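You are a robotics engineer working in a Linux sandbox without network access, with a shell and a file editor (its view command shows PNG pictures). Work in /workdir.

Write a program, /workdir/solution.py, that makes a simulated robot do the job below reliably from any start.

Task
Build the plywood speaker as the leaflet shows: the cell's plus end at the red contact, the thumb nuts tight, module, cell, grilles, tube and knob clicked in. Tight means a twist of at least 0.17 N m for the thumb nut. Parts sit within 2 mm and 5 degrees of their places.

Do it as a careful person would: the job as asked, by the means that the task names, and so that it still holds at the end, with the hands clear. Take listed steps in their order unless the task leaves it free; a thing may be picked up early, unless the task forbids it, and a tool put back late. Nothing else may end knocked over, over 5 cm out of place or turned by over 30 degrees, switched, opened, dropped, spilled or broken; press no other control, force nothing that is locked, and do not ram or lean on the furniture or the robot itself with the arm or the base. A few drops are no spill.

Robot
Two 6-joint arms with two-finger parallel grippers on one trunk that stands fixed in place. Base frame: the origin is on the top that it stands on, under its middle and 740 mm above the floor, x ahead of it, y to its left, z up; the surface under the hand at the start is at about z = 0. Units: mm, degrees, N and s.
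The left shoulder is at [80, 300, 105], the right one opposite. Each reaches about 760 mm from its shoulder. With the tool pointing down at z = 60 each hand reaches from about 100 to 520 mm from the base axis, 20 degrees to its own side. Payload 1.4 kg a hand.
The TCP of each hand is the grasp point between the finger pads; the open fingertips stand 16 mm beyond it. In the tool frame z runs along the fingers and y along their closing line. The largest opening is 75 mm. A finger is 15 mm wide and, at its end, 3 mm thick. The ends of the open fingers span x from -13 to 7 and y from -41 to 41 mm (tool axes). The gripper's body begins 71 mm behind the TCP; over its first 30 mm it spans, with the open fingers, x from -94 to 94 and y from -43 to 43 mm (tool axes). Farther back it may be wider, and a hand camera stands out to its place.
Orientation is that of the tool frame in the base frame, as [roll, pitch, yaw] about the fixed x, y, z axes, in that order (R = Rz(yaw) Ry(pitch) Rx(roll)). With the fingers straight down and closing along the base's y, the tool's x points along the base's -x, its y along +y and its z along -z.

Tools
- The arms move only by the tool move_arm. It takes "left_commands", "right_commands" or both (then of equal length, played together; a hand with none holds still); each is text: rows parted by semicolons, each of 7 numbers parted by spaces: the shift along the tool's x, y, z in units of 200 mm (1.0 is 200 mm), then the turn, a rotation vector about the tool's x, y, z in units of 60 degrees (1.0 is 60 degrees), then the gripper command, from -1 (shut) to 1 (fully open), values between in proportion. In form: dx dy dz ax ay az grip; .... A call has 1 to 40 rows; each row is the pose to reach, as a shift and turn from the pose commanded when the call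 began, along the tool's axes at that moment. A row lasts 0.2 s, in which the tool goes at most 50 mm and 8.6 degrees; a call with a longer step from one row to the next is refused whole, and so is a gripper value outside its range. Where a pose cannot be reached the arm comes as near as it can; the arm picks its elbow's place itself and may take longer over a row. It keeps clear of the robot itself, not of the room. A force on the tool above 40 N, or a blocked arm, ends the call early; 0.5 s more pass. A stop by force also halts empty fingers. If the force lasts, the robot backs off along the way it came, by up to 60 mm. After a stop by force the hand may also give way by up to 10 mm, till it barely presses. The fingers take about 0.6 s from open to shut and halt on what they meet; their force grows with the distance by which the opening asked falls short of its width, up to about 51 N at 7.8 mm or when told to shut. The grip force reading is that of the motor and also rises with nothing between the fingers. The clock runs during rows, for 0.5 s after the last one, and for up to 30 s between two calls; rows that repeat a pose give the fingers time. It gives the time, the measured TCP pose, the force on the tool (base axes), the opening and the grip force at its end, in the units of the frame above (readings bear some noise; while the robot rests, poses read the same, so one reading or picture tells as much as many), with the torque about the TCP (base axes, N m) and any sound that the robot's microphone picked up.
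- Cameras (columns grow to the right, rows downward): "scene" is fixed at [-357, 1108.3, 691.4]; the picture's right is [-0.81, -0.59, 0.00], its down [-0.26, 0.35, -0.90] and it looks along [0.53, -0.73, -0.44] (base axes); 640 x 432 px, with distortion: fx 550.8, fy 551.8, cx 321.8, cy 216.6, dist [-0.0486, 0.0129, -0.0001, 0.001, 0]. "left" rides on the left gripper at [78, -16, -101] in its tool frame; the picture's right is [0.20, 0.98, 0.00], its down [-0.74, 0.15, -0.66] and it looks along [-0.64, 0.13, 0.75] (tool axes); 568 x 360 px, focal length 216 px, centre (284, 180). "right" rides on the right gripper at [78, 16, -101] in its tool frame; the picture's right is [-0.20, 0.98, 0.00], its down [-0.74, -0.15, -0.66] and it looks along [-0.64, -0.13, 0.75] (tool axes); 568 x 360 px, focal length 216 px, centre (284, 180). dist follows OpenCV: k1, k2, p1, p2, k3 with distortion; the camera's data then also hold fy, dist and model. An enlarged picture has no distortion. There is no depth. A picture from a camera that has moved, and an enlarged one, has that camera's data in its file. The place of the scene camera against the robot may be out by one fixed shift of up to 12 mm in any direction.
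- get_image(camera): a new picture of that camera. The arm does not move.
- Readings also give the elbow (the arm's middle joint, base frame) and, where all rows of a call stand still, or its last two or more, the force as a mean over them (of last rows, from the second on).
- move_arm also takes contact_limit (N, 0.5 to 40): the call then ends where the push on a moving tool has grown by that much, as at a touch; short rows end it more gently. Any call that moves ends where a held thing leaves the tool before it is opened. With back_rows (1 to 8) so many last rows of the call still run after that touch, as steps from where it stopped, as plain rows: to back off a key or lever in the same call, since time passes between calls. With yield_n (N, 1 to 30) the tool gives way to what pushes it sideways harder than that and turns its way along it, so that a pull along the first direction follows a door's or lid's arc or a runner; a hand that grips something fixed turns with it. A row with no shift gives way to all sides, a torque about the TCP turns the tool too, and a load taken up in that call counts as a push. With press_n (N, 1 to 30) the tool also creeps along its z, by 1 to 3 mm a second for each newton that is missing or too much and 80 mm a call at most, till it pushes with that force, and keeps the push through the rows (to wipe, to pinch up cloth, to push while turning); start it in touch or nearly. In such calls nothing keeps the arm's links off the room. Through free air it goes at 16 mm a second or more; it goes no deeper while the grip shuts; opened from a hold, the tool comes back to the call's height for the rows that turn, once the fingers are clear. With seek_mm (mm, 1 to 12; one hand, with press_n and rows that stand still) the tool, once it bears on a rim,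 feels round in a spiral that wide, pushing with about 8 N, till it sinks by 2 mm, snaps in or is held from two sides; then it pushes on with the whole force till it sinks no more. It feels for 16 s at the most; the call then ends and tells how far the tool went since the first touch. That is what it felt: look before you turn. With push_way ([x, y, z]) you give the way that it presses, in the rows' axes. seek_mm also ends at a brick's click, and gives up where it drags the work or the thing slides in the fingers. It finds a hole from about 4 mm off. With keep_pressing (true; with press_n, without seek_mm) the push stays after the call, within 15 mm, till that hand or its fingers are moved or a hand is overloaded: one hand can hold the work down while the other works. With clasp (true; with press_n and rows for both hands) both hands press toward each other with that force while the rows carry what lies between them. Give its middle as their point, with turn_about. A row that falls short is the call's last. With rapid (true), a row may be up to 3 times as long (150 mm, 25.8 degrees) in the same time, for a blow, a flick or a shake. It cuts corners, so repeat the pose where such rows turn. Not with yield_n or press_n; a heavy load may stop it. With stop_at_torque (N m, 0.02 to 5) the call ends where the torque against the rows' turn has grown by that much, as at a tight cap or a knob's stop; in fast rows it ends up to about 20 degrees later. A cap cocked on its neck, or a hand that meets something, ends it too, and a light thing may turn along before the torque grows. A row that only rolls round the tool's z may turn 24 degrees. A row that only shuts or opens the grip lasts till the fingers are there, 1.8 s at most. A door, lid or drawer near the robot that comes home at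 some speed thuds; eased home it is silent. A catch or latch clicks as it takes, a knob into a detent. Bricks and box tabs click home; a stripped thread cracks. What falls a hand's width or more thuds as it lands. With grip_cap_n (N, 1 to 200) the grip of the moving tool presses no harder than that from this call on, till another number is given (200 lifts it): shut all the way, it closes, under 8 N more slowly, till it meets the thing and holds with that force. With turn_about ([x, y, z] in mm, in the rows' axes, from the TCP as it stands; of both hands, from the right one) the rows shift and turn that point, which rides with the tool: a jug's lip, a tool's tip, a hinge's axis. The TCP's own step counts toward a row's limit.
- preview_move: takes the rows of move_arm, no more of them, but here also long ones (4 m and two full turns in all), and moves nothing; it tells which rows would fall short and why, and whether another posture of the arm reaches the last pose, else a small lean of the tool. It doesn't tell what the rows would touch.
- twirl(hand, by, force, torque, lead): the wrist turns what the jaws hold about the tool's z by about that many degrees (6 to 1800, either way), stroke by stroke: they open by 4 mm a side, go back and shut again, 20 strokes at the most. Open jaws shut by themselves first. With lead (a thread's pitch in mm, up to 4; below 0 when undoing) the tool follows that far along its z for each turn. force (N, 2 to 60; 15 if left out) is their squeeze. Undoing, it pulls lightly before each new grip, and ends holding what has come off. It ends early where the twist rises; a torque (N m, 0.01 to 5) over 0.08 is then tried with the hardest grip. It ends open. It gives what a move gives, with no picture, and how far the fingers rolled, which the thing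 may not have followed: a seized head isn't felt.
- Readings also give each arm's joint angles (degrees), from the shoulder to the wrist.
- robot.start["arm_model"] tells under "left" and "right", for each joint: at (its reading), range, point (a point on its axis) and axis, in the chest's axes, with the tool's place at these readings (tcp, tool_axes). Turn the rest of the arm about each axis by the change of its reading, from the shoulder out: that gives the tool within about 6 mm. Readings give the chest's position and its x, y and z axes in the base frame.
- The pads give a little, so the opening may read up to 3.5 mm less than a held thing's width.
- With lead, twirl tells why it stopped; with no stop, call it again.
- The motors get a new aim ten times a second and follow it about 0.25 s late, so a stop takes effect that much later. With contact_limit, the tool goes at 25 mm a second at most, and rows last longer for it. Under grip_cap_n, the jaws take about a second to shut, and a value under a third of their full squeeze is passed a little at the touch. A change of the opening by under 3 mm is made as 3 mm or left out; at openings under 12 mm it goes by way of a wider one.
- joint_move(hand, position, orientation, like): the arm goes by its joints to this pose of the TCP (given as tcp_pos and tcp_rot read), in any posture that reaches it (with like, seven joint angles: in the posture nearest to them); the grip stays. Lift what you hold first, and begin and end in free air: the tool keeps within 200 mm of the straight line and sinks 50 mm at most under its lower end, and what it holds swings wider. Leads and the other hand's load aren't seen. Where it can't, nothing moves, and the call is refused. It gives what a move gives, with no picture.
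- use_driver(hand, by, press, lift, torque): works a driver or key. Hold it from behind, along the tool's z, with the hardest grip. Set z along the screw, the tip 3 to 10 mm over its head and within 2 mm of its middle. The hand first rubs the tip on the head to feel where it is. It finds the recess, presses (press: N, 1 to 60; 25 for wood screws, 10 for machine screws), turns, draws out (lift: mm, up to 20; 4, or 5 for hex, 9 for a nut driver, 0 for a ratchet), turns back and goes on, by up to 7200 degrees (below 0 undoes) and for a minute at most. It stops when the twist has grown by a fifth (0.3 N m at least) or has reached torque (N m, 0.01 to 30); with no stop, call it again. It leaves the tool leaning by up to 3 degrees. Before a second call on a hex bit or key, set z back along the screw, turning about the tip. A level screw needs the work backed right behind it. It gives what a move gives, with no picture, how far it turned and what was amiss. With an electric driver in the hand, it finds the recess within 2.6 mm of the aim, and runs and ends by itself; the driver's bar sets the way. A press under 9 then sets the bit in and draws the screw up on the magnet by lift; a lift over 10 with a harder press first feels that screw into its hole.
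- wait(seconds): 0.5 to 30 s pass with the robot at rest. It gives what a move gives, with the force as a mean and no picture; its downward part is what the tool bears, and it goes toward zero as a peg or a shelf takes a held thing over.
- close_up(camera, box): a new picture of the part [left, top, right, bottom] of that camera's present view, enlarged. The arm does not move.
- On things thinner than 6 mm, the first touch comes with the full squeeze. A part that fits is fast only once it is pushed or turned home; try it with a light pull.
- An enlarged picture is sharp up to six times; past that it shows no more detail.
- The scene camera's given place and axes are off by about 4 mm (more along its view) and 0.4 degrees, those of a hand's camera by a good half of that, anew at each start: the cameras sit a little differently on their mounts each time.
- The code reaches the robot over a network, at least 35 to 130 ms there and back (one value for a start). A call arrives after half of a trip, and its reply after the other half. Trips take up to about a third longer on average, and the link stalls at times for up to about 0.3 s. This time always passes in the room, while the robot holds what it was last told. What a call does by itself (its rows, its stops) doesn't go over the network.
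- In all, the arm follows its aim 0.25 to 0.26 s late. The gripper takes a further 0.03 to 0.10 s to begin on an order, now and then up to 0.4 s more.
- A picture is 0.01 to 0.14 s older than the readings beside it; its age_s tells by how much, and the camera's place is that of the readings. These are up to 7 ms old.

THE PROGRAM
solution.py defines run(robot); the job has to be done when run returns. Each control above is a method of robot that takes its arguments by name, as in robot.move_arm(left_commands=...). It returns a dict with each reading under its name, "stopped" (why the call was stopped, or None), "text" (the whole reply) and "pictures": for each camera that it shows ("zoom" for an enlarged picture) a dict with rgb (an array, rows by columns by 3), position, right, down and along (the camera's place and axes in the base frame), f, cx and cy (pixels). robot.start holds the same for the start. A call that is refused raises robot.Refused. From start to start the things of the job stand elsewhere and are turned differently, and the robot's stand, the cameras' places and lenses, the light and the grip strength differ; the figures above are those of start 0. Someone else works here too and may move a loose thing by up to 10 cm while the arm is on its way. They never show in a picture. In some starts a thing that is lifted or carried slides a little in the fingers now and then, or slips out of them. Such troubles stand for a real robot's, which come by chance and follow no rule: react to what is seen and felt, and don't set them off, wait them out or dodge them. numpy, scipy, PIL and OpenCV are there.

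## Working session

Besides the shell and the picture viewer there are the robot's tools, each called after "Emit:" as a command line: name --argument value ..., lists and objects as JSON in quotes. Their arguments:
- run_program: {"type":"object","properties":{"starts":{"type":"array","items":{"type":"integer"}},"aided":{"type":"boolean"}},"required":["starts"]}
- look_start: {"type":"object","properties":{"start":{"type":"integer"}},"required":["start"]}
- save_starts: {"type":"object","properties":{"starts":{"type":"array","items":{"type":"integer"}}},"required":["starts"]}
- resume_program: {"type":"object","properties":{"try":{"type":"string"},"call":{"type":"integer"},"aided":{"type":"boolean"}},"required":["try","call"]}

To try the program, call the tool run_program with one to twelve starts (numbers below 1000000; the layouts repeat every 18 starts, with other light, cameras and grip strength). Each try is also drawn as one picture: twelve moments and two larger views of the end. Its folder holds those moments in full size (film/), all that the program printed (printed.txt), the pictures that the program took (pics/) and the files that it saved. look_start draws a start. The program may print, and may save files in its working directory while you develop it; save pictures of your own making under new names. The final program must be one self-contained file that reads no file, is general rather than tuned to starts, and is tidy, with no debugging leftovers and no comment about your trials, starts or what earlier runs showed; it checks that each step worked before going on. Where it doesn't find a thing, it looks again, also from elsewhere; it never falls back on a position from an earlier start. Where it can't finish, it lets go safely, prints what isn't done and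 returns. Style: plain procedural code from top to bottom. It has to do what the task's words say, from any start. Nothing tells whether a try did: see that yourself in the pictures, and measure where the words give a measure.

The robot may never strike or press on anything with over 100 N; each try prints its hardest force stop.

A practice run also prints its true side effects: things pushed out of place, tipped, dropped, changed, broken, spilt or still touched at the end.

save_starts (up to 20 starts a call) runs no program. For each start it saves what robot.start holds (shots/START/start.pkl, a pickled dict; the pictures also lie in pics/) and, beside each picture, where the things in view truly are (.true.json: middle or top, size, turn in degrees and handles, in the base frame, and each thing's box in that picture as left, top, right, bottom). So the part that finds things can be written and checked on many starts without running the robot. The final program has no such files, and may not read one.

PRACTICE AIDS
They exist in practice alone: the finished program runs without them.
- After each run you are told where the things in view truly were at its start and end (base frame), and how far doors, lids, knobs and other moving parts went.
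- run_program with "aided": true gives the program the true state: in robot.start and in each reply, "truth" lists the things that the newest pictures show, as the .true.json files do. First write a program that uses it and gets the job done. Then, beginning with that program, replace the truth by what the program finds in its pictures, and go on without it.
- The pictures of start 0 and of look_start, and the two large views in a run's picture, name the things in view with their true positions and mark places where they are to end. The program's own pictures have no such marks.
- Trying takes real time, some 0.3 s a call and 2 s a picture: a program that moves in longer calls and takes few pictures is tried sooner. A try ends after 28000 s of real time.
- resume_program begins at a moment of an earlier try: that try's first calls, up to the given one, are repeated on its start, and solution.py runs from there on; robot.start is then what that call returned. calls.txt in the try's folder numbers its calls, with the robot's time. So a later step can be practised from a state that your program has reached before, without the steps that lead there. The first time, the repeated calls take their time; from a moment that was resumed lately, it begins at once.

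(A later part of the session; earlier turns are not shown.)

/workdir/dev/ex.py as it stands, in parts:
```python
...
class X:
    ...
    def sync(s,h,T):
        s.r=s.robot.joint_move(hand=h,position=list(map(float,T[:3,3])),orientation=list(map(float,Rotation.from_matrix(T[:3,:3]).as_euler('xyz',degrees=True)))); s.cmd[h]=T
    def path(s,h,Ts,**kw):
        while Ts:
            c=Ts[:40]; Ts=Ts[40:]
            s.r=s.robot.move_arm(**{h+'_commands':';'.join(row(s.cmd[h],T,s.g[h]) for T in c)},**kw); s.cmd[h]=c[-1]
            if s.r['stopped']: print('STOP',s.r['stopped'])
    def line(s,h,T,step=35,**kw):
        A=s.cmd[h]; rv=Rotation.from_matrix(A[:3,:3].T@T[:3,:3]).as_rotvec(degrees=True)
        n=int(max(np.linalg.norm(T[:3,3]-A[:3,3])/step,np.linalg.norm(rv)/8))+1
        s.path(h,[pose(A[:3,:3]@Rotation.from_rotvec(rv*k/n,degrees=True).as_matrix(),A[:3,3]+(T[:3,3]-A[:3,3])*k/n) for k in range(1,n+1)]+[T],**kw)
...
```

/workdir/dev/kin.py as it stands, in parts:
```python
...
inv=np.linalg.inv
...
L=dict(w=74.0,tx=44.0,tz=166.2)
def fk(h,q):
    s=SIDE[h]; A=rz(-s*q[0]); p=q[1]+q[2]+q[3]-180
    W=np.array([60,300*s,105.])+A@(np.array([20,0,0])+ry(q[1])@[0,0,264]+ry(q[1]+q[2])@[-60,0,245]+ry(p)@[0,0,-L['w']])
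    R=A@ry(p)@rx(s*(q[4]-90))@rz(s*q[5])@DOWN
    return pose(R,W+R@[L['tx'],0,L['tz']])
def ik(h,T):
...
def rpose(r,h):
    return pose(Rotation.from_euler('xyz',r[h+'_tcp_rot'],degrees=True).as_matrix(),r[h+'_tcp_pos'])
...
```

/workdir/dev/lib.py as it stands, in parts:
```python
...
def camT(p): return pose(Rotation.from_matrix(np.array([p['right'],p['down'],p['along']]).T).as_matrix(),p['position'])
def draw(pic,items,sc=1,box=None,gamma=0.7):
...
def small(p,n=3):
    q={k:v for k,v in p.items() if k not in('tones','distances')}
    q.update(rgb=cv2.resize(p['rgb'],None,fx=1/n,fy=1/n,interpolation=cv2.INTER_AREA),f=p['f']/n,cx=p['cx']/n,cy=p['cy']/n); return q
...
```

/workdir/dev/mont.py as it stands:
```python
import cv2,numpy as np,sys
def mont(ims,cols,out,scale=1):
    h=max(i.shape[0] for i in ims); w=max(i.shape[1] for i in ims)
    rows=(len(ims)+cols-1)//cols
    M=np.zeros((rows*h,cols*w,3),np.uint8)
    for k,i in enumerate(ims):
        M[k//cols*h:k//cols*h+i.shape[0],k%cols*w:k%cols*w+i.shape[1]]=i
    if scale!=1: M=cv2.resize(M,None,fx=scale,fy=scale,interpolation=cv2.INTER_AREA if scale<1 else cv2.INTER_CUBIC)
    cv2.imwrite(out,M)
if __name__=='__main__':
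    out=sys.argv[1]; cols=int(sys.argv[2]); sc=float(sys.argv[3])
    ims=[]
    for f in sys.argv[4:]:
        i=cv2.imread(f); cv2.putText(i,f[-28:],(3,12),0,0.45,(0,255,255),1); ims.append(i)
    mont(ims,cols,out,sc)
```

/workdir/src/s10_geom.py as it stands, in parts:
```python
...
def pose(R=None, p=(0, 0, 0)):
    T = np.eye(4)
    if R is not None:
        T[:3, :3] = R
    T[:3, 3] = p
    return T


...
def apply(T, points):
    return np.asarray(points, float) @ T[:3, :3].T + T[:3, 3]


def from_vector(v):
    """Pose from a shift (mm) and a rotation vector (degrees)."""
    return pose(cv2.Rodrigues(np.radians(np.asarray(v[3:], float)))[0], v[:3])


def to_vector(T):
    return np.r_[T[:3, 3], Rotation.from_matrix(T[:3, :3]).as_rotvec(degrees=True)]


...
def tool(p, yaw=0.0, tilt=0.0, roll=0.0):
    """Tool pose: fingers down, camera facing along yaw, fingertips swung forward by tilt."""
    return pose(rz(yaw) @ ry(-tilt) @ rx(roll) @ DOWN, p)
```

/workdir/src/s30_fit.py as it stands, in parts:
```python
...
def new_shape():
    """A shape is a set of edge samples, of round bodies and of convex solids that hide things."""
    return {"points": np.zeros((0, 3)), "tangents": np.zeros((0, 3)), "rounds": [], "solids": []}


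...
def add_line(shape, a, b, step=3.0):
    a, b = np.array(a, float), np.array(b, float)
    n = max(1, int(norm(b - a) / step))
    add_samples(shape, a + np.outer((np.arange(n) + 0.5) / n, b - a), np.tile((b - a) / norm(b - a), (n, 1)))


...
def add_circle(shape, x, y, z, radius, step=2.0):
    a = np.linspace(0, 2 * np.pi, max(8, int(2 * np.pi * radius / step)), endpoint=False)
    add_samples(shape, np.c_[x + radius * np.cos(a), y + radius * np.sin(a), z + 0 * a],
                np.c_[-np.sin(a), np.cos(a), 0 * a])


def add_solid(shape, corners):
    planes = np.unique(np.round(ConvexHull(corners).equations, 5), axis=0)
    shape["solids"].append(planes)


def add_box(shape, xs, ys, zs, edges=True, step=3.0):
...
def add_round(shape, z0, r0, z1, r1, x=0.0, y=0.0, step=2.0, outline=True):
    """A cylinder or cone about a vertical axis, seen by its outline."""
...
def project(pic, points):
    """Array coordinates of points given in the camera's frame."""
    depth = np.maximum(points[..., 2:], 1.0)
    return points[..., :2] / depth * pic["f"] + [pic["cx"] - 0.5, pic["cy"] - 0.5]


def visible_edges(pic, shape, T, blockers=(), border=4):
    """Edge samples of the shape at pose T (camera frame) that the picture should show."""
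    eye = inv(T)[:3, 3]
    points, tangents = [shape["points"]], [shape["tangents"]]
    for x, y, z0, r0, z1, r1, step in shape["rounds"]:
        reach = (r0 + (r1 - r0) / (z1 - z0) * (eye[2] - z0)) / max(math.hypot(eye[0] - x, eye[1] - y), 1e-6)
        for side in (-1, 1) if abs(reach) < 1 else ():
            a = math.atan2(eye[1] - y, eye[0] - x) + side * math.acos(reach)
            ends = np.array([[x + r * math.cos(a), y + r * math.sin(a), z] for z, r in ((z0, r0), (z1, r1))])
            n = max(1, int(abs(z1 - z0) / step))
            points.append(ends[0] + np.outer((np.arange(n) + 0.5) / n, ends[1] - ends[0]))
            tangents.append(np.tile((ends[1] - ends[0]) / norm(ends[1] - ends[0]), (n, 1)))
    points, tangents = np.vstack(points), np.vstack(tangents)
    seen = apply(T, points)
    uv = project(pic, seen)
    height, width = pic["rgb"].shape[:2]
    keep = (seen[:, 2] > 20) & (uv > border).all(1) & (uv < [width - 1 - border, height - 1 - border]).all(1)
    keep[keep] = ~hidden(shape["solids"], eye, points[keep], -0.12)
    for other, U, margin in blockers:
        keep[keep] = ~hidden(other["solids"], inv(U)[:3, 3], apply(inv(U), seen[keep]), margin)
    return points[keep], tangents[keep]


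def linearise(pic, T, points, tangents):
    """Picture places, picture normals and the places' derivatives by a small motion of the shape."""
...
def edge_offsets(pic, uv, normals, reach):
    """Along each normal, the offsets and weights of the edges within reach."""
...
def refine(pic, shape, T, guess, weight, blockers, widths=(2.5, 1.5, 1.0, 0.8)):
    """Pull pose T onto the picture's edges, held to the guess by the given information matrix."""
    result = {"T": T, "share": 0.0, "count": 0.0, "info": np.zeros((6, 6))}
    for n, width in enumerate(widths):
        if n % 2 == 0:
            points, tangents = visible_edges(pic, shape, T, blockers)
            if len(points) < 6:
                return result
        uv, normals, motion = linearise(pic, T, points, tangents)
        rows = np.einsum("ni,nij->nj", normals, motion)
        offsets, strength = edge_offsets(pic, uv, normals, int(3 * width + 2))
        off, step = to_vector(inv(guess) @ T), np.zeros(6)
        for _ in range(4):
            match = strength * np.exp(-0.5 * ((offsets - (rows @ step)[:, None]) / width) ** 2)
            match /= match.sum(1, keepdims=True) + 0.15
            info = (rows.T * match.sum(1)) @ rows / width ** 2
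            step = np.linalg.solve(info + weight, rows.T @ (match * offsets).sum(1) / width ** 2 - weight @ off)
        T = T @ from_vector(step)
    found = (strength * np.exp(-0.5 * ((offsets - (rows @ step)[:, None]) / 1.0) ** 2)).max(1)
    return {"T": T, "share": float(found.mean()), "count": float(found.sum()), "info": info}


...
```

View /workdir/v/a.png

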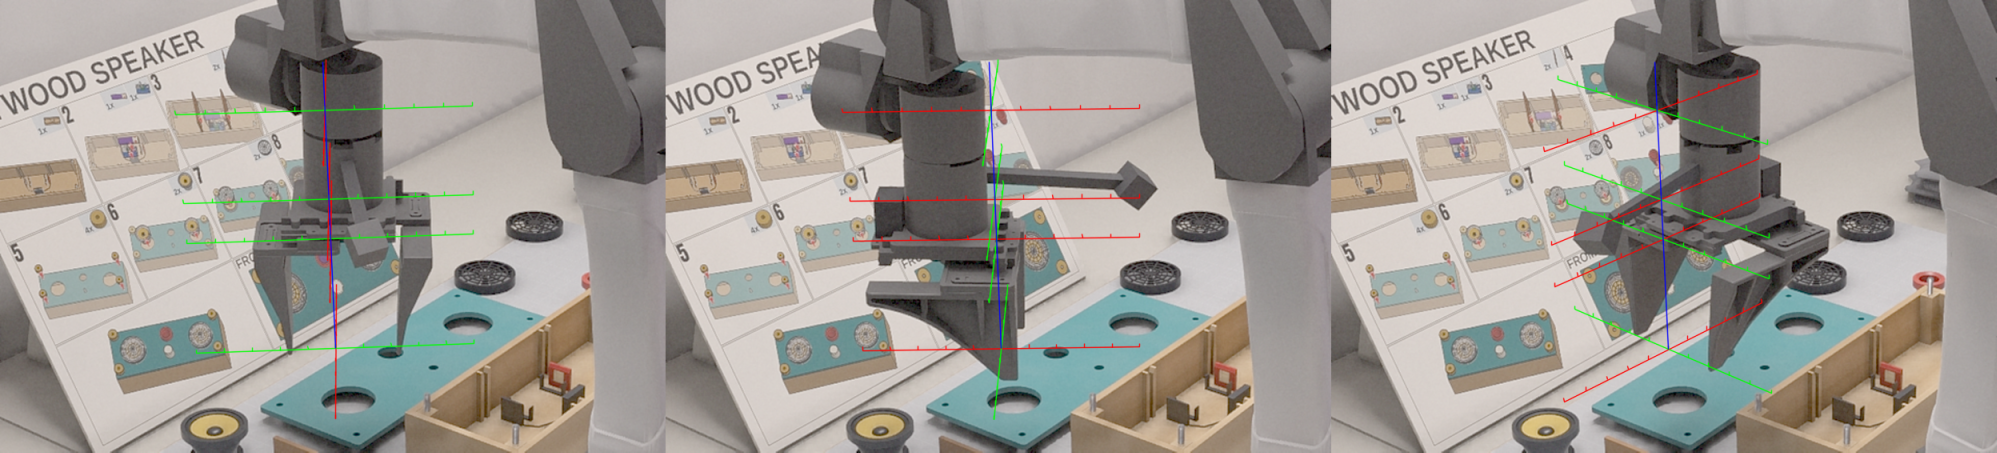

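```bash
cd /workdir
cd dev; cat > pfit.py <<'E'
from lib import *
from scipy.spatial import cKDTree
def pfit(build,P,views,widths=(4,3,3,2,2,1.5,1.5,1,1),fixed=(),sig=3.0):
    """views: dict(pic,T,group,prior(6 sigmas),arg,blockers); the poses of one group move together (in the shape's frame)"""
    K=[k for k in P if k not in fixed]; x=np.array([P[k] for k in K],float); x0=x.copy()
    G=sorted({v['group'] for v in views}); off={g:np.zeros(6) for g in G}; pri={v['group']:np.array(v['prior'],float) for v in views}
    mk=lambda x,v: build(SimpleNamespace(**dict(P,**dict(zip(K,x)))),*v.get('arg',()))
    for w in widths:
        n=len(K)+6*len(G); A=np.zeros((n,n)); b=np.zeros(n); tot=cnt=0
        for v in views:
            p=v['pic']; T=v['T']@from_vector(off[v['group']]); i=len(K)+6*G.index(v['group']); S=mk(x,v)
            allp=lambda S: visible_edges(dict(p,cx=1e5,cy=1e5,rgb=np.broadcast_to(0,(200000,200000,3))),dict(S,solids=[]),T)
            pts,tan=allp(S); vis,_=visible_edges(p,S,T,v.get('blockers',()))
            if len(vis)<3: continue
            idx=cKDTree(pts).query(vis)[1]
            uv,nm,mo=linearise(p,T,pts[idx],tan[idx]); rows=np.einsum('ni,nij->nj',nm,mo)
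            J=np.zeros((len(idx),n)); J[:,i:i+6]=rows
            for j in range(len(K)):
                for e in(.002,-.002):
                    pj=allp(mk(x+e*np.eye(len(K))[j],v))[0]
                    if len(pj)==len(pts): J[:,j]=((pj[idx]-pts[idx])/e*rows[:,:3]).sum(1); break
            o,st=edge_offsets(p,uv,nm,int(3*w+2)); m=st*np.exp(-.5*(o/w)**2); tot+=m.max(1).sum(); cnt+=len(m); m/=m.sum(1,keepdims=True)+.15
            A+=(J.T*m.sum(1))@J/w**2; b+=J.T@(m*o).sum(1)/w**2
        W=np.r_[np.full(len(K),sig),np.concatenate([pri[g] for g in G])]**-2.0; cur=np.r_[x-x0,np.concatenate([off[g] for g in G])]
        d=np.linalg.solve(A+np.diag(W),b-W*cur); x+=d[:len(K)]
        for k,g in enumerate(G): off[g]=off[g]+d[len(K)+6*k:len(K)+6*k+6]
    print({k:round(float(v),2) for k,v in zip(K,x)},'share %.2f'%(tot/cnt))
    for v in views: v['fit']=v['T']@from_vector(off[v['group']]); v['shape']=mk(x,v)
    return dict(P,**dict(zip(K,x))),off
E
cat > fing.py <<'E'
from pfit import *
from kin import rpose
def build(g,gap):
    s=new_shape()
    for a in(-1,1):
        y=gap/2
        inner=[(g.x0,y,16),(g.x1,y+g.y1,g.zi),(g.x2,y+g.y2,-50)]
        outer=[(g.x0,y+g.t0,16),(g.x1,y+g.t1,g.zk),(g.x2,y+g.t2,-44)]
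        back=[(g.b0,y,16),(g.b1,y+g.y1,-6),(g.b2,y+g.y2,-27)]
        f=lambda p:(p[0],a*p[1],p[2])
        for L in(inner,outer,back):
            add_line(s,f(L[0]),f(L[1]),1.5); add_line(s,f(L[1]),f(L[2]),2)
        add_line(s,f(inner[0]),f(outer[0]),.6); add_line(s,f(inner[0]),f(back[0]),1.5)
        add_solid(s,[f(p) for p in(inner[0],inner[1],outer[0],outer[1],back[0],back[1])])
        add_solid(s,[f(p) for p in(inner[2],inner[1],outer[2],outer[1],back[2],back[1])])
    return s
P=dict(x0=6,x1=7,x2=7,y1=0,y2=1,zi=-3,t0=2.5,t1=6,zk=-4,t2=22,b0=-4.5,b1=-16,b2=-34)
views=[]
for run in('006_start1','006_start19'):
    log=pickle.load(open(f'../runs/{run}/log.pkl','rb'))
    for e in log:
        if e['tag']=='grip' and e['r'][e['h']+'_finger_gap']>5:
            for p in(e['zoom'],e['pic']):
                views.append(dict(pic=p,T=inv(camT(p))@rpose(e['r'],e['h']),group=run+e['h'],prior=[2,2,2,.3,.3,.3],arg=(e['r'][e['h']+'_finger_gap'],)))
for g in {v['group'] for v in views}:
    V=[v for v in views if v['group']==g]; v=V[2]
    r=fit(v['pic'],build(SimpleNamespace(**P),*v['arg']),v['T'],[2.5,2.5,2.5,.3,.3,.3]); D=inv(v['T'])@r['T']; print(g,to_vector(D),r['share'])
    for v in V: v['T']=v['T']@D
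P,off=pfit(build,P,views,(5,4,4,3,3,2,2,1.5,1),fixed=('x1',)); print(off)
mont([draw(v['pic'],[(v['shape'],v['fit'])],1.6,(60,70,500,360),.5) for v in (views[2],views[12],views[26],views[1])],2,'../v/a.png')
E
python3 fing.py
```

```text
006_start19right [-2.07 -0.04  0.26  0.24 -0.56  0.17] 0.45629447924765104
006_start19left [ 1.1   3.11 -4.81 -0.39 -0.33  0.05] 0.4594046808881879
006_start1right [-6.13 -0.62  2.48  0.2   0.24  0.07] 0.4628421151140552
006_start1left [ 1.35 -3.5  -3.96 -0.28  1.31 -0.3 ] 0.4666285969582131
{'x0': 7.01, 'x2': 7.73, 'y1': 0.27, 'y2': 3.16, 'zi': -0.04, 't0': 2.87, 't1': 7.66, 'zk': -11.13, 't2': 20.78, 'b0': -4.52, 'b1': -22.91, 'b2': -49.0} share 0.81
{'006_start19left': array([-1.25, -0.09,  5.12,  0.27,  0.26, -0.36]), '006_start19right': array([-1.05, -0.08, -0.1 , -0.05,  0.44, -0.08]), '006_start1left': array([-0.57,  0.18, -0.48,  0.39, -1.55,  0.43]), '006_start1right': array([-0.89, -0.11,  0.09,  0.01,  0.03,  0.04])}
```

View /workdir/v/a.png

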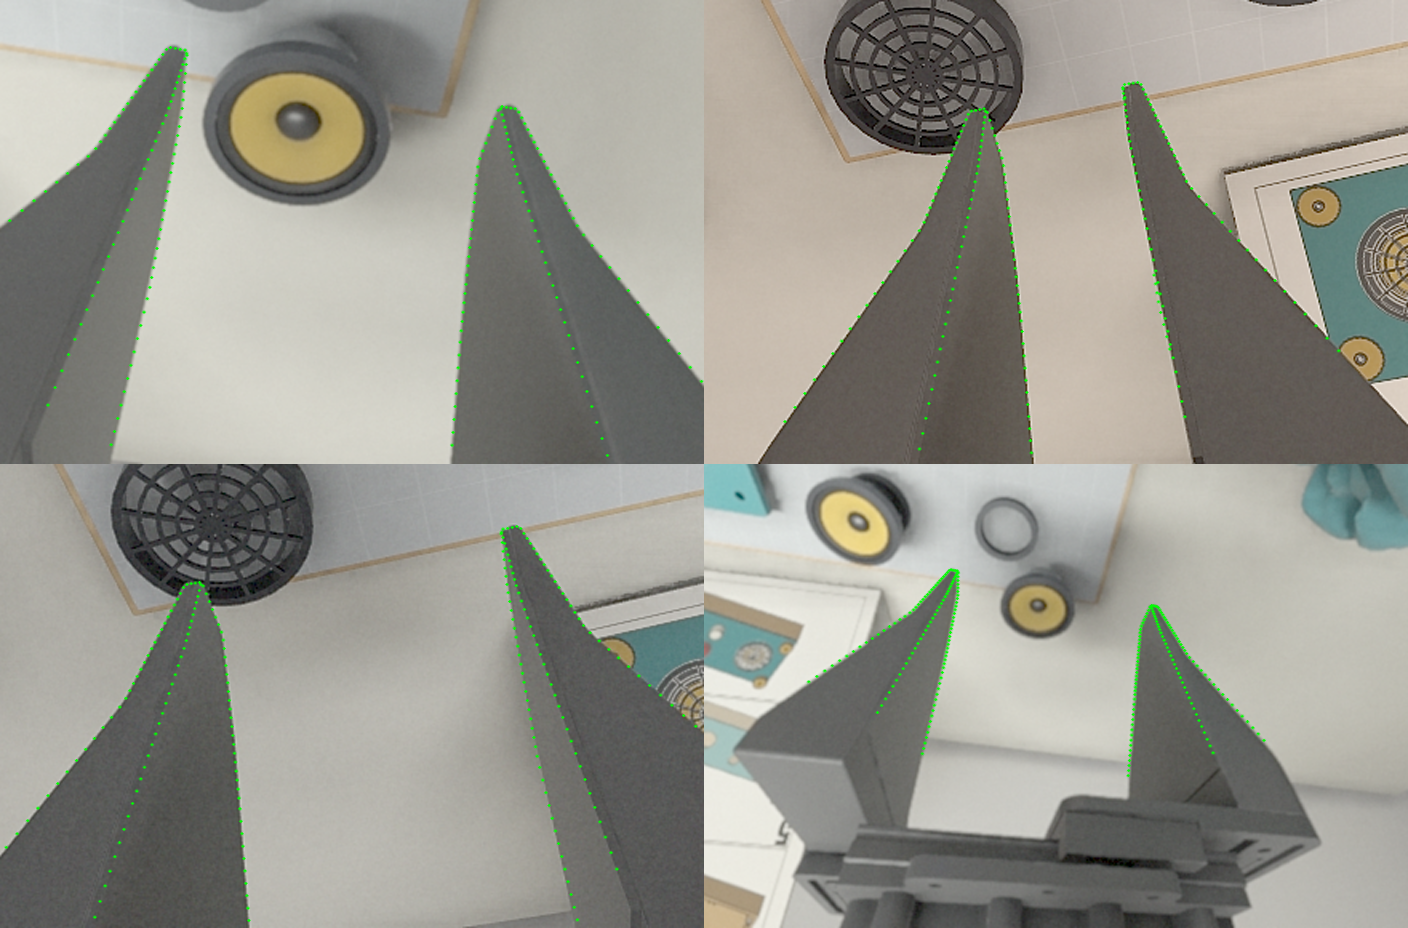

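```bash
cd /workdir
cd dev; cat > parts.py <<'E'
from pfit import *
import sys
def panel(g):
    s=new_shape(); add_box(s,(-135,135),(-52,52),(-g.t,0),False)
    for z in(0,-g.t):
        for a in(-1,1):
            add_line(s,(-131,52*a,z),(131,52*a,z),3); add_line(s,(135*a,-48,z),(135*a,48,z),3)
    for a in(-1,1):
        add_circle(s,a*g.dx,g.dy,0,g.dr)
        for b in(-1,1): add_circle(s,a*g.sx,b*g.sy,0,g.sr,1)
    add_circle(s,0,g.ty,0,g.tr); add_circle(s,0,g.ky,0,g.kr,1); return s
def driver(g):
    s=new_shape(); add_round(s,-g.t,26,0,26,step=1); add_circle(s,0,0,0,26); add_circle(s,0,0,-g.t,26); add_circle(s,0,0,0,g.r1); add_circle(s,0,0,0,g.r2)
    add_round(s,-g.z2,g.r4,-g.t,g.r3); add_round(s,-34,g.rm,-g.z2,g.rm); add_circle(s,0,0,-34,g.rm); return s
def grille(g):
    s=new_shape(); add_round(s,-g.t,29.5,0,29.5,step=1); add_circle(s,0,0,0,29.5); add_circle(s,0,0,-g.t,29.5)
    for r in(g.r1,g.a0,g.a1,g.b0,g.b1,g.c0,g.c1): add_circle(s,0,0,0,r)
    return s
def tube(g):
    s=new_shape(); add_round(s,-g.t,15,0,15,step=1); add_circle(s,0,0,0,15,1); add_circle(s,0,0,-g.t,15,1); add_circle(s,0,0,0,g.r1,1); add_round(s,-30,g.rb,-g.t,g.rb); return s
def knob(g):
    s=new_shape(); add_round(s,-g.h,11,-g.c,g.r0,step=1); add_circle(s,0,0,0,g.r1,1); add_circle(s,0,0,-g.c,g.r0,1); add_circle(s,0,0,-g.h,11,1); return s
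def nut(g):
    s=new_shape(); add_round(s,-g.h,10.8,0,10.8,step=1); add_circle(s,0,0,0,10.8,1); add_circle(s,0,0,0,g.r1,.7); add_circle(s,0,0,-g.h,10.8,1); return s
def module(g):
    s=new_shape(); add_box(s,(-24,24),(-16,16),(-1.6,0),False)
    for a in(-1,1):
        add_line(s,(-22,16*a,0),(22,16*a,0),1); add_line(s,(24*a,-14,0),(24*a,14,0),1); add_circle(s,a*g.hx,g.hy,0,g.hr,.8)
    add_box(s,(-g.px,g.px),(g.py0,g.py1),(0,g.pz),step=1.2); add_round(s,g.pz,g.sr,g.sz,g.sr,0,g.sy,1); add_circle(s,0,g.sy,g.sz+1.5,g.st,.8)
    add_box(s,(g.kx0,g.kx1),(g.ky0,g.ky1),(0,g.kz),step=1.5)
    for x,y,r,z in((g.ax,g.ay,g.ar,g.az),(g.bx,g.by,g.br,g.bz)): add_round(s,0,r,z,r,x,y,1); add_circle(s,x,y,z,r,1)
    return s
def partition(g):
    s=new_shape(); add_box(s,(-2,2),(-g.w,g.w),(-46,0),step=2); return s
JOBS=dict(panel=(panel,dict(t=5,dx=80,dy=0,dr=23,sx=123,sy=40,sr=3.2,ty=22,tr=12,ky=-24,kr=4.5),[((360,-27,26),(0,1,7,10,15,6))]),
 driver=(driver,dict(t=6,r1=22.5,r2=18.3,r3=22,r4=15,z2=22,rm=15),[((398,173,45),(4,5,6,9)),((438,286,45),(5,9))]),
 grille=(grille,dict(t=10,r1=26.7,a0=22,a1=20.6,b0=16.4,b1=15,c0=11,c1=9.6),[((390,-232,21),(0,13,7)),((416,-345,21),(13,0))]),
 tube=(tube,dict(t=5,r1=9.7,rb=12),[((300,-232,41),(0,12,14))]),
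 knob=(knob,dict(h=16,c=1,r0=11,r1=10),[((300,-302,27.5),(12,))]),
 nut=(nut,dict(h=9,r1=2.7),[((230,-227,26),(14,)),((212,-279,26),(14,))]),
 module=(module,dict(hx=19,hy=-10,hr=2,px=6.5,py0=-6.5,py1=6.5,pz=10,sr=3,sz=36,sy=0,st=2,kx0=-22,kx1=-10,ky0=4,ky1=15,kz=9,ax=15,ay=9,ar=4,az=11,bx=20,by=-1,br=3,bz=9),[((180,178,21),(3,4,8))]),
 partition=(partition,dict(w=45.5),[((290,173,57),(0,4,6)),((290,233,57),(4,))]))
pics={k:pickle.load(open(f'../runs/005_start1/m{k:02d}.pkl','rb')) for k in range(16)}
CORR={'left':from_vector([10.5,.5,5,1.2,-2.2,1.8]),'right':from_vector([5.4,-5,-5,-.6,-.8,1.3])}
ims=[]
for name in sys.argv[1:]:
    build,P,inst=JOBS[name]; views=[]
    for c,ks in inst:
        for k in ks:
            p=pics[k]; G=inv(CORR[p['hand']])@inv(camT(p))@pose(rz(-90),c); S=build(SimpleNamespace(**P))
            r=fit(small(p,2),S,G,[6,6,4,1.5,1.5,2]); print(name,k,round(r['share'],2),to_vector(inv(G)@r['T']))
            views.append(dict(pic=p,T=r['T'],group=str((c,k)),prior=[3,3,3,1.5,1.5,1.5]))
    pfit(build,P,views,(5,4,4,3,3,2,2,1.5,1.5,1))
    for v in views[:3]:
        u=project(v['pic'],apply(v['fit'],v['shape']['points'])); lo=np.maximum(u.min(0)-15,0).astype(int); hi=np.minimum(u.max(0)+15,[1704,1080]).astype(int)
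        ims.append(draw(v['pic'],[(v['shape'],v['fit'])],310/max(hi-lo),(*lo,*hi),.5))
mont(ims,6,'../v/a.png')
E
python3 parts.py panel driver grille tube module partition knob nut
```

```text
panel 0 0.63 [ 4.8  -0.68  1.95  0.29 -1.66 -0.11]
panel 1 0.54 [ 0.8  -5.9   9.19 -1.88 -0.08 -0.28]
panel 7 0.64 [ 8.15 -3.45  4.89  1.52  1.88  1.92]
panel 10 0.64 [ 3.01 -6.68  9.38 -3.01 -0.4  -0.58]
panel 15 0.63 [-5.89  0.74 -1.97  0.1  -0.08 -0.07]
panel 6 0.67 [-0.67 -0.39 -2.76  0.41  0.81 -0.33]
{'t': 5.14, 'dx': 84.04, 'dy': 0.01, 'dr': 22.42, 'sx': 123.13, 'sy': 40.07, 'sr': 2.73, 'ty': 22.03, 'tr': 11.29, 'ky': -23.81, 'kr': 4.14} share 0.80
driver 4 0.57 [ 2.05  1.78  0.07 -1.46  0.28  0.15]
driver 5 0.75 [-1.88  1.61 -2.44  0.6   0.27 -0.1 ]
driver 6 0.76 [-0.32  0.94  0.57  0.51  1.63  0.03]
driver 9 0.73 [-4.38 -1.86 -5.39 -1.19  1.35 -0.3 ]
driver 5 0.62 [-3.9   1.98 -3.44 -0.17  0.29  0.08]
driver 9 0.72 [-4.82 -0.81 -5.27 -0.22  0.51  0.07]
{'t': 6.0, 'r1': 22.26, 'r2': 18.49, 'r3': 21.02, 'r4': 16.29, 'z2': 22.0, 'rm': 16.09} share 0.54
grille 0 0.7 [ 7.22  1.43  5.91 -1.2  -0.2  -0.24]
grille 13 0.77 [-2.15  2.21 -3.87 -0.03 -0.85  0.25]
grille 7 0.68 [ 7.6   1.46  2.3  -0.25  0.77 -0.  ]
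grille 13 0.71 [-1.05  1.03 -2.09 -0.07 -0.85  0.24]
grille 0 0.68 [10.86  3.64  7.42  0.56 -1.57  0.02]
{'t': 10.12, 'r1': 26.61, 'a0': 22.4, 'a1': 20.73, 'b0': 16.87, 'b1': 15.19, 'c0': 11.37, 'c1': 9.62} share 0.65
tube 0 0.72 [ 8.29  1.43  2.58  0.21 -1.96  0.09]
tube 12 0.82 [-2.59  1.03 -4.04 -0.2  -0.39 -0.02]
tube 14 0.76 [-3.18  1.15 -4.83 -0.24  0.26  0.17]
{'t': 6.88, 'r1': 9.46, 'rb': 11.25} share 0.76
module 3 0.75 [-0.8  -0.46 -2.16 -0.39 -0.29  0.36]
module 4 0.76 [ 0.04  0.52  0.63  0.54  1.74 -0.5 ]
module 8 0.66 [-5.85 -0.89 -0.43 -0.86  1.68  1.53]
{'hx': 18.93, 'hy': -9.98, 'hr': 1.88, 'px': 6.38, 'py0': -6.25, 'py1': 6.42, 'pz': 11.93, 'sr': 2.99, 'sz': 37.47, 'sy': 0.13, 'st': 1.78, 'kx0': -21.7, 'kx1': -10.74, 'ky0': 4.4, 'ky1': 14.29, 'kz': 8.77, 'ax': 13.84, 'ay': 8.93, 'ar': 3.26, 'az': 12.14, 'bx': 19.06, 'by': -0.04, 'br': 2.69, 'bz': 8.54} share 0.75
partition 0 0.81 [10.77 -5.15  1.56 -1.81 -3.96  2.42]
partition 4 0.84 [ 1.65  1.84 -1.07  1.35 -1.32 -0.02]
partition 6 0.9 [-1.04  0.68  0.29  0.21 -0.51 -0.48]
partition 4 0.86 [ 1.09  0.48  0.96 -0.02 -0.13 -0.34]
{'w': 46.42} share 0.77
knob 12 0.78 [-1.79  1.08 -2.86 -0.66  1.48  0.16]
{'h': 17.27, 'c': 1.86, 'r0': 11.11, 'r1': 9.77} share 0.87
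nut 14 0.92 [-3.23  1.72 -4.17 -2.98  0.35  0.23]
nut 14 0.93 [-3.02  1.28 -2.51 -2.57  1.52 -0.19]
{'h': 9.86, 'r1': 2.79} share 0.82
```

View /workdir/v/a.png

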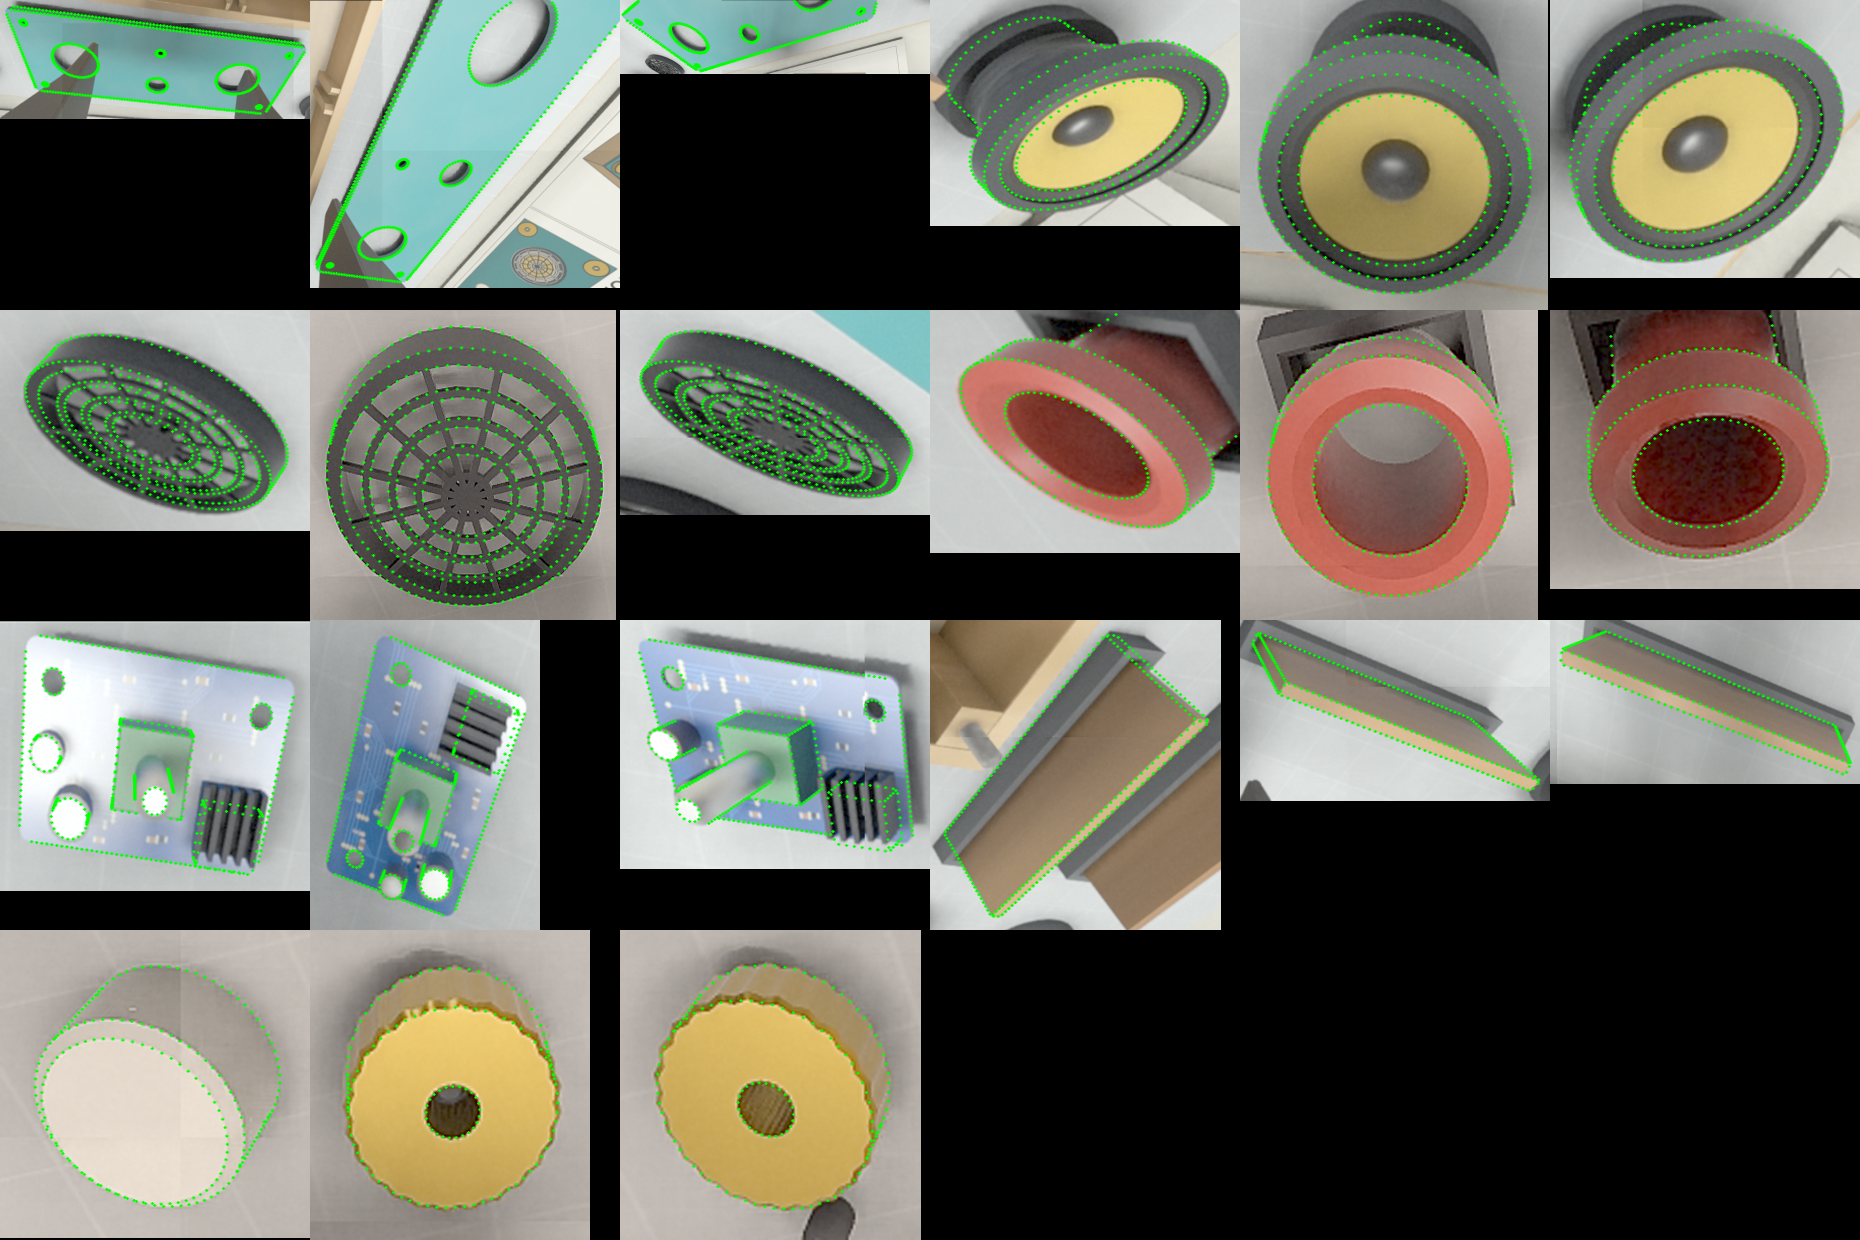

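```bash
cd /workdir
cat > solution.py <<'E'
import sys; sys.path.insert(0,'/workdir/dev')
from ex import *
def run(robot):
    x=X(robot); rng=np.random.default_rng(0); log=[]; h='left'
    x.sync(h,tool([370,295,140])); x.line(h,tool([240,40,125],-50)); q0=ik(h,x.cmd[h])
    for mode in range(3):
      for k in range(90):
        q=ik(h,rpose(x.r,h)); sg=np.where(np.abs(q-q0)>0.8,np.sign(q0-q),rng.choice([-1,1],6))
        d=sg*rng.uniform(0.2,1.0,6)*[1.0,1.7,1.7,1.4,1.4,1.6]
        if mode==2: d*=1.8
        T=fk(h,q+d); N=fk(h,q+0.15*d)
        x.path(h,[[T],[T,T,T,N],[T,N]][mode]); log.append((mode,d,ik(h,rpose(x.r,h))-q))
    pickle.dump(log,open('log.pkl','wb'))
E
```

```text
(no output)
```

Emit:
run_program --starts '[13]'

```text
start 13: the program ran to its end; ended at 286 s after 272 calls; force stops 0; side effects: none; picture: runs/008_start13/film.png
truly, at the start (base frame, mm): speaker cabinet middle [210.0, 23.0, 49.0], turned -90.0 degrees; speaker front panel middle [360.0, 23.0, 24.0], turned -90.0 degrees; partition middle [290.0, 223.0, 34.0], turned -90.0 degrees; loudspeaker driver middle [398.0, 223.0, 28.0], turned -90.0 degrees; partition middle [290.0, 283.0, 34.0], turned -90.0 degrees; loudspeaker driver middle [427.0, 399.0, 17.0], turned -160.0 degrees; amplifier module middle [180.0, 228.0, 39.0], turned -90.0 degrees; rechargeable cell middle [180.0, 318.0, 22.0], turned -90.0 degrees; thumb nut middle [170.0, -143.0, 19.0], turned -120.0 degrees; thumb nut middle [230.0, -177.0, 19.0], turned -90.0 degrees; thumb nut middle [207.0, -239.0, 19.0], turned -86.0 degrees; thumb nut middle [261.0, -271.0, 19.0], turned -33.0 degrees; grille middle [383.0, -195.0, 16.0], turned 90.0 degrees; grille middle [375.0, -304.0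, 16.0], turned -162.0 degrees; bass tube middle [300.0, -182.0, 26.0], turned -90.0 degrees; round knob middle [300.0, -252.0, 19.0], turned -90.0 degrees
truly, at the end (base frame, mm): speaker cabinet middle [210.0, 23.0, 49.0], turned -90.0 degrees; speaker front panel middle [360.0, 23.0, 24.0], turned -90.0 degrees; partition middle [290.0, 223.0, 34.0], turned -90.0 degrees; loudspeaker driver middle [398.0, 223.0, 28.0], turned -90.0 degrees; partition middle [290.0, 283.0, 34.0], turned -90.0 degrees; loudspeaker driver middle [427.0, 399.0, 17.0], turned -160.0 degrees; amplifier module middle [180.0, 228.0, 39.0], turned -90.0 degrees; rechargeable cell middle [180.0, 318.0, 22.0], turned -90.0 degrees; thumb nut middle [170.0, -143.0, 19.0], turned -120.0 degrees; thumb nut middle [230.0, -177.0, 19.0], turned -90.0 degrees; thumb nut middle [207.0, -239.0, 19.0], turned -86.0 degrees; thumb nut middle [261.0, -271.0, 19.0], turned -33.0 degrees; grille middle [383.0, -195.0, 16.0], turned 90.0 degrees; grille middle [375.0, -304.0, 16.0], turned -162.0 degrees; bass tube middle [300.0, -182.0, 26.0], turned -90.0 degrees; round knob middle [300.0, -252.0, 19.0], turned -90.0 degrees
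```

```bash
cd /workdir; python3 - <<'E'
import pickle,glob,numpy as np,cv2
log=pickle.load(open(sorted(glob.glob('runs/*/log.pkl'))[-1],'rb'))
M=np.full((3*260,6*260,3),255,np.uint8)
for m,d,e in log:
    for j in range(6):
        o=(j*260+130,m*260+130); s=70 if m<2 else 40
        cv2.line(M,(o[0]-125,o[1]),(o[0]+125,o[1]),(200,200,200));cv2.line(M,(o[0],o[1]-125),(o[0],o[1]+125),(200,200,200))
        for k in(-1,1): cv2.line(M,(o[0]+s*k,o[1]-4),(o[0]+s*k,o[1]+4),(0,0,0));cv2.line(M,(o[0]-4,o[1]+100*k),(o[0]+4,o[1]+100*k),(0,0,0))
        cv2.circle(M,(int(o[0]+s*d[j]),int(o[1]-100*e[j])),2,(200,0,0),-1)
cv2.imwrite('v/a.png',M)
E
```

```text
(no output)
```

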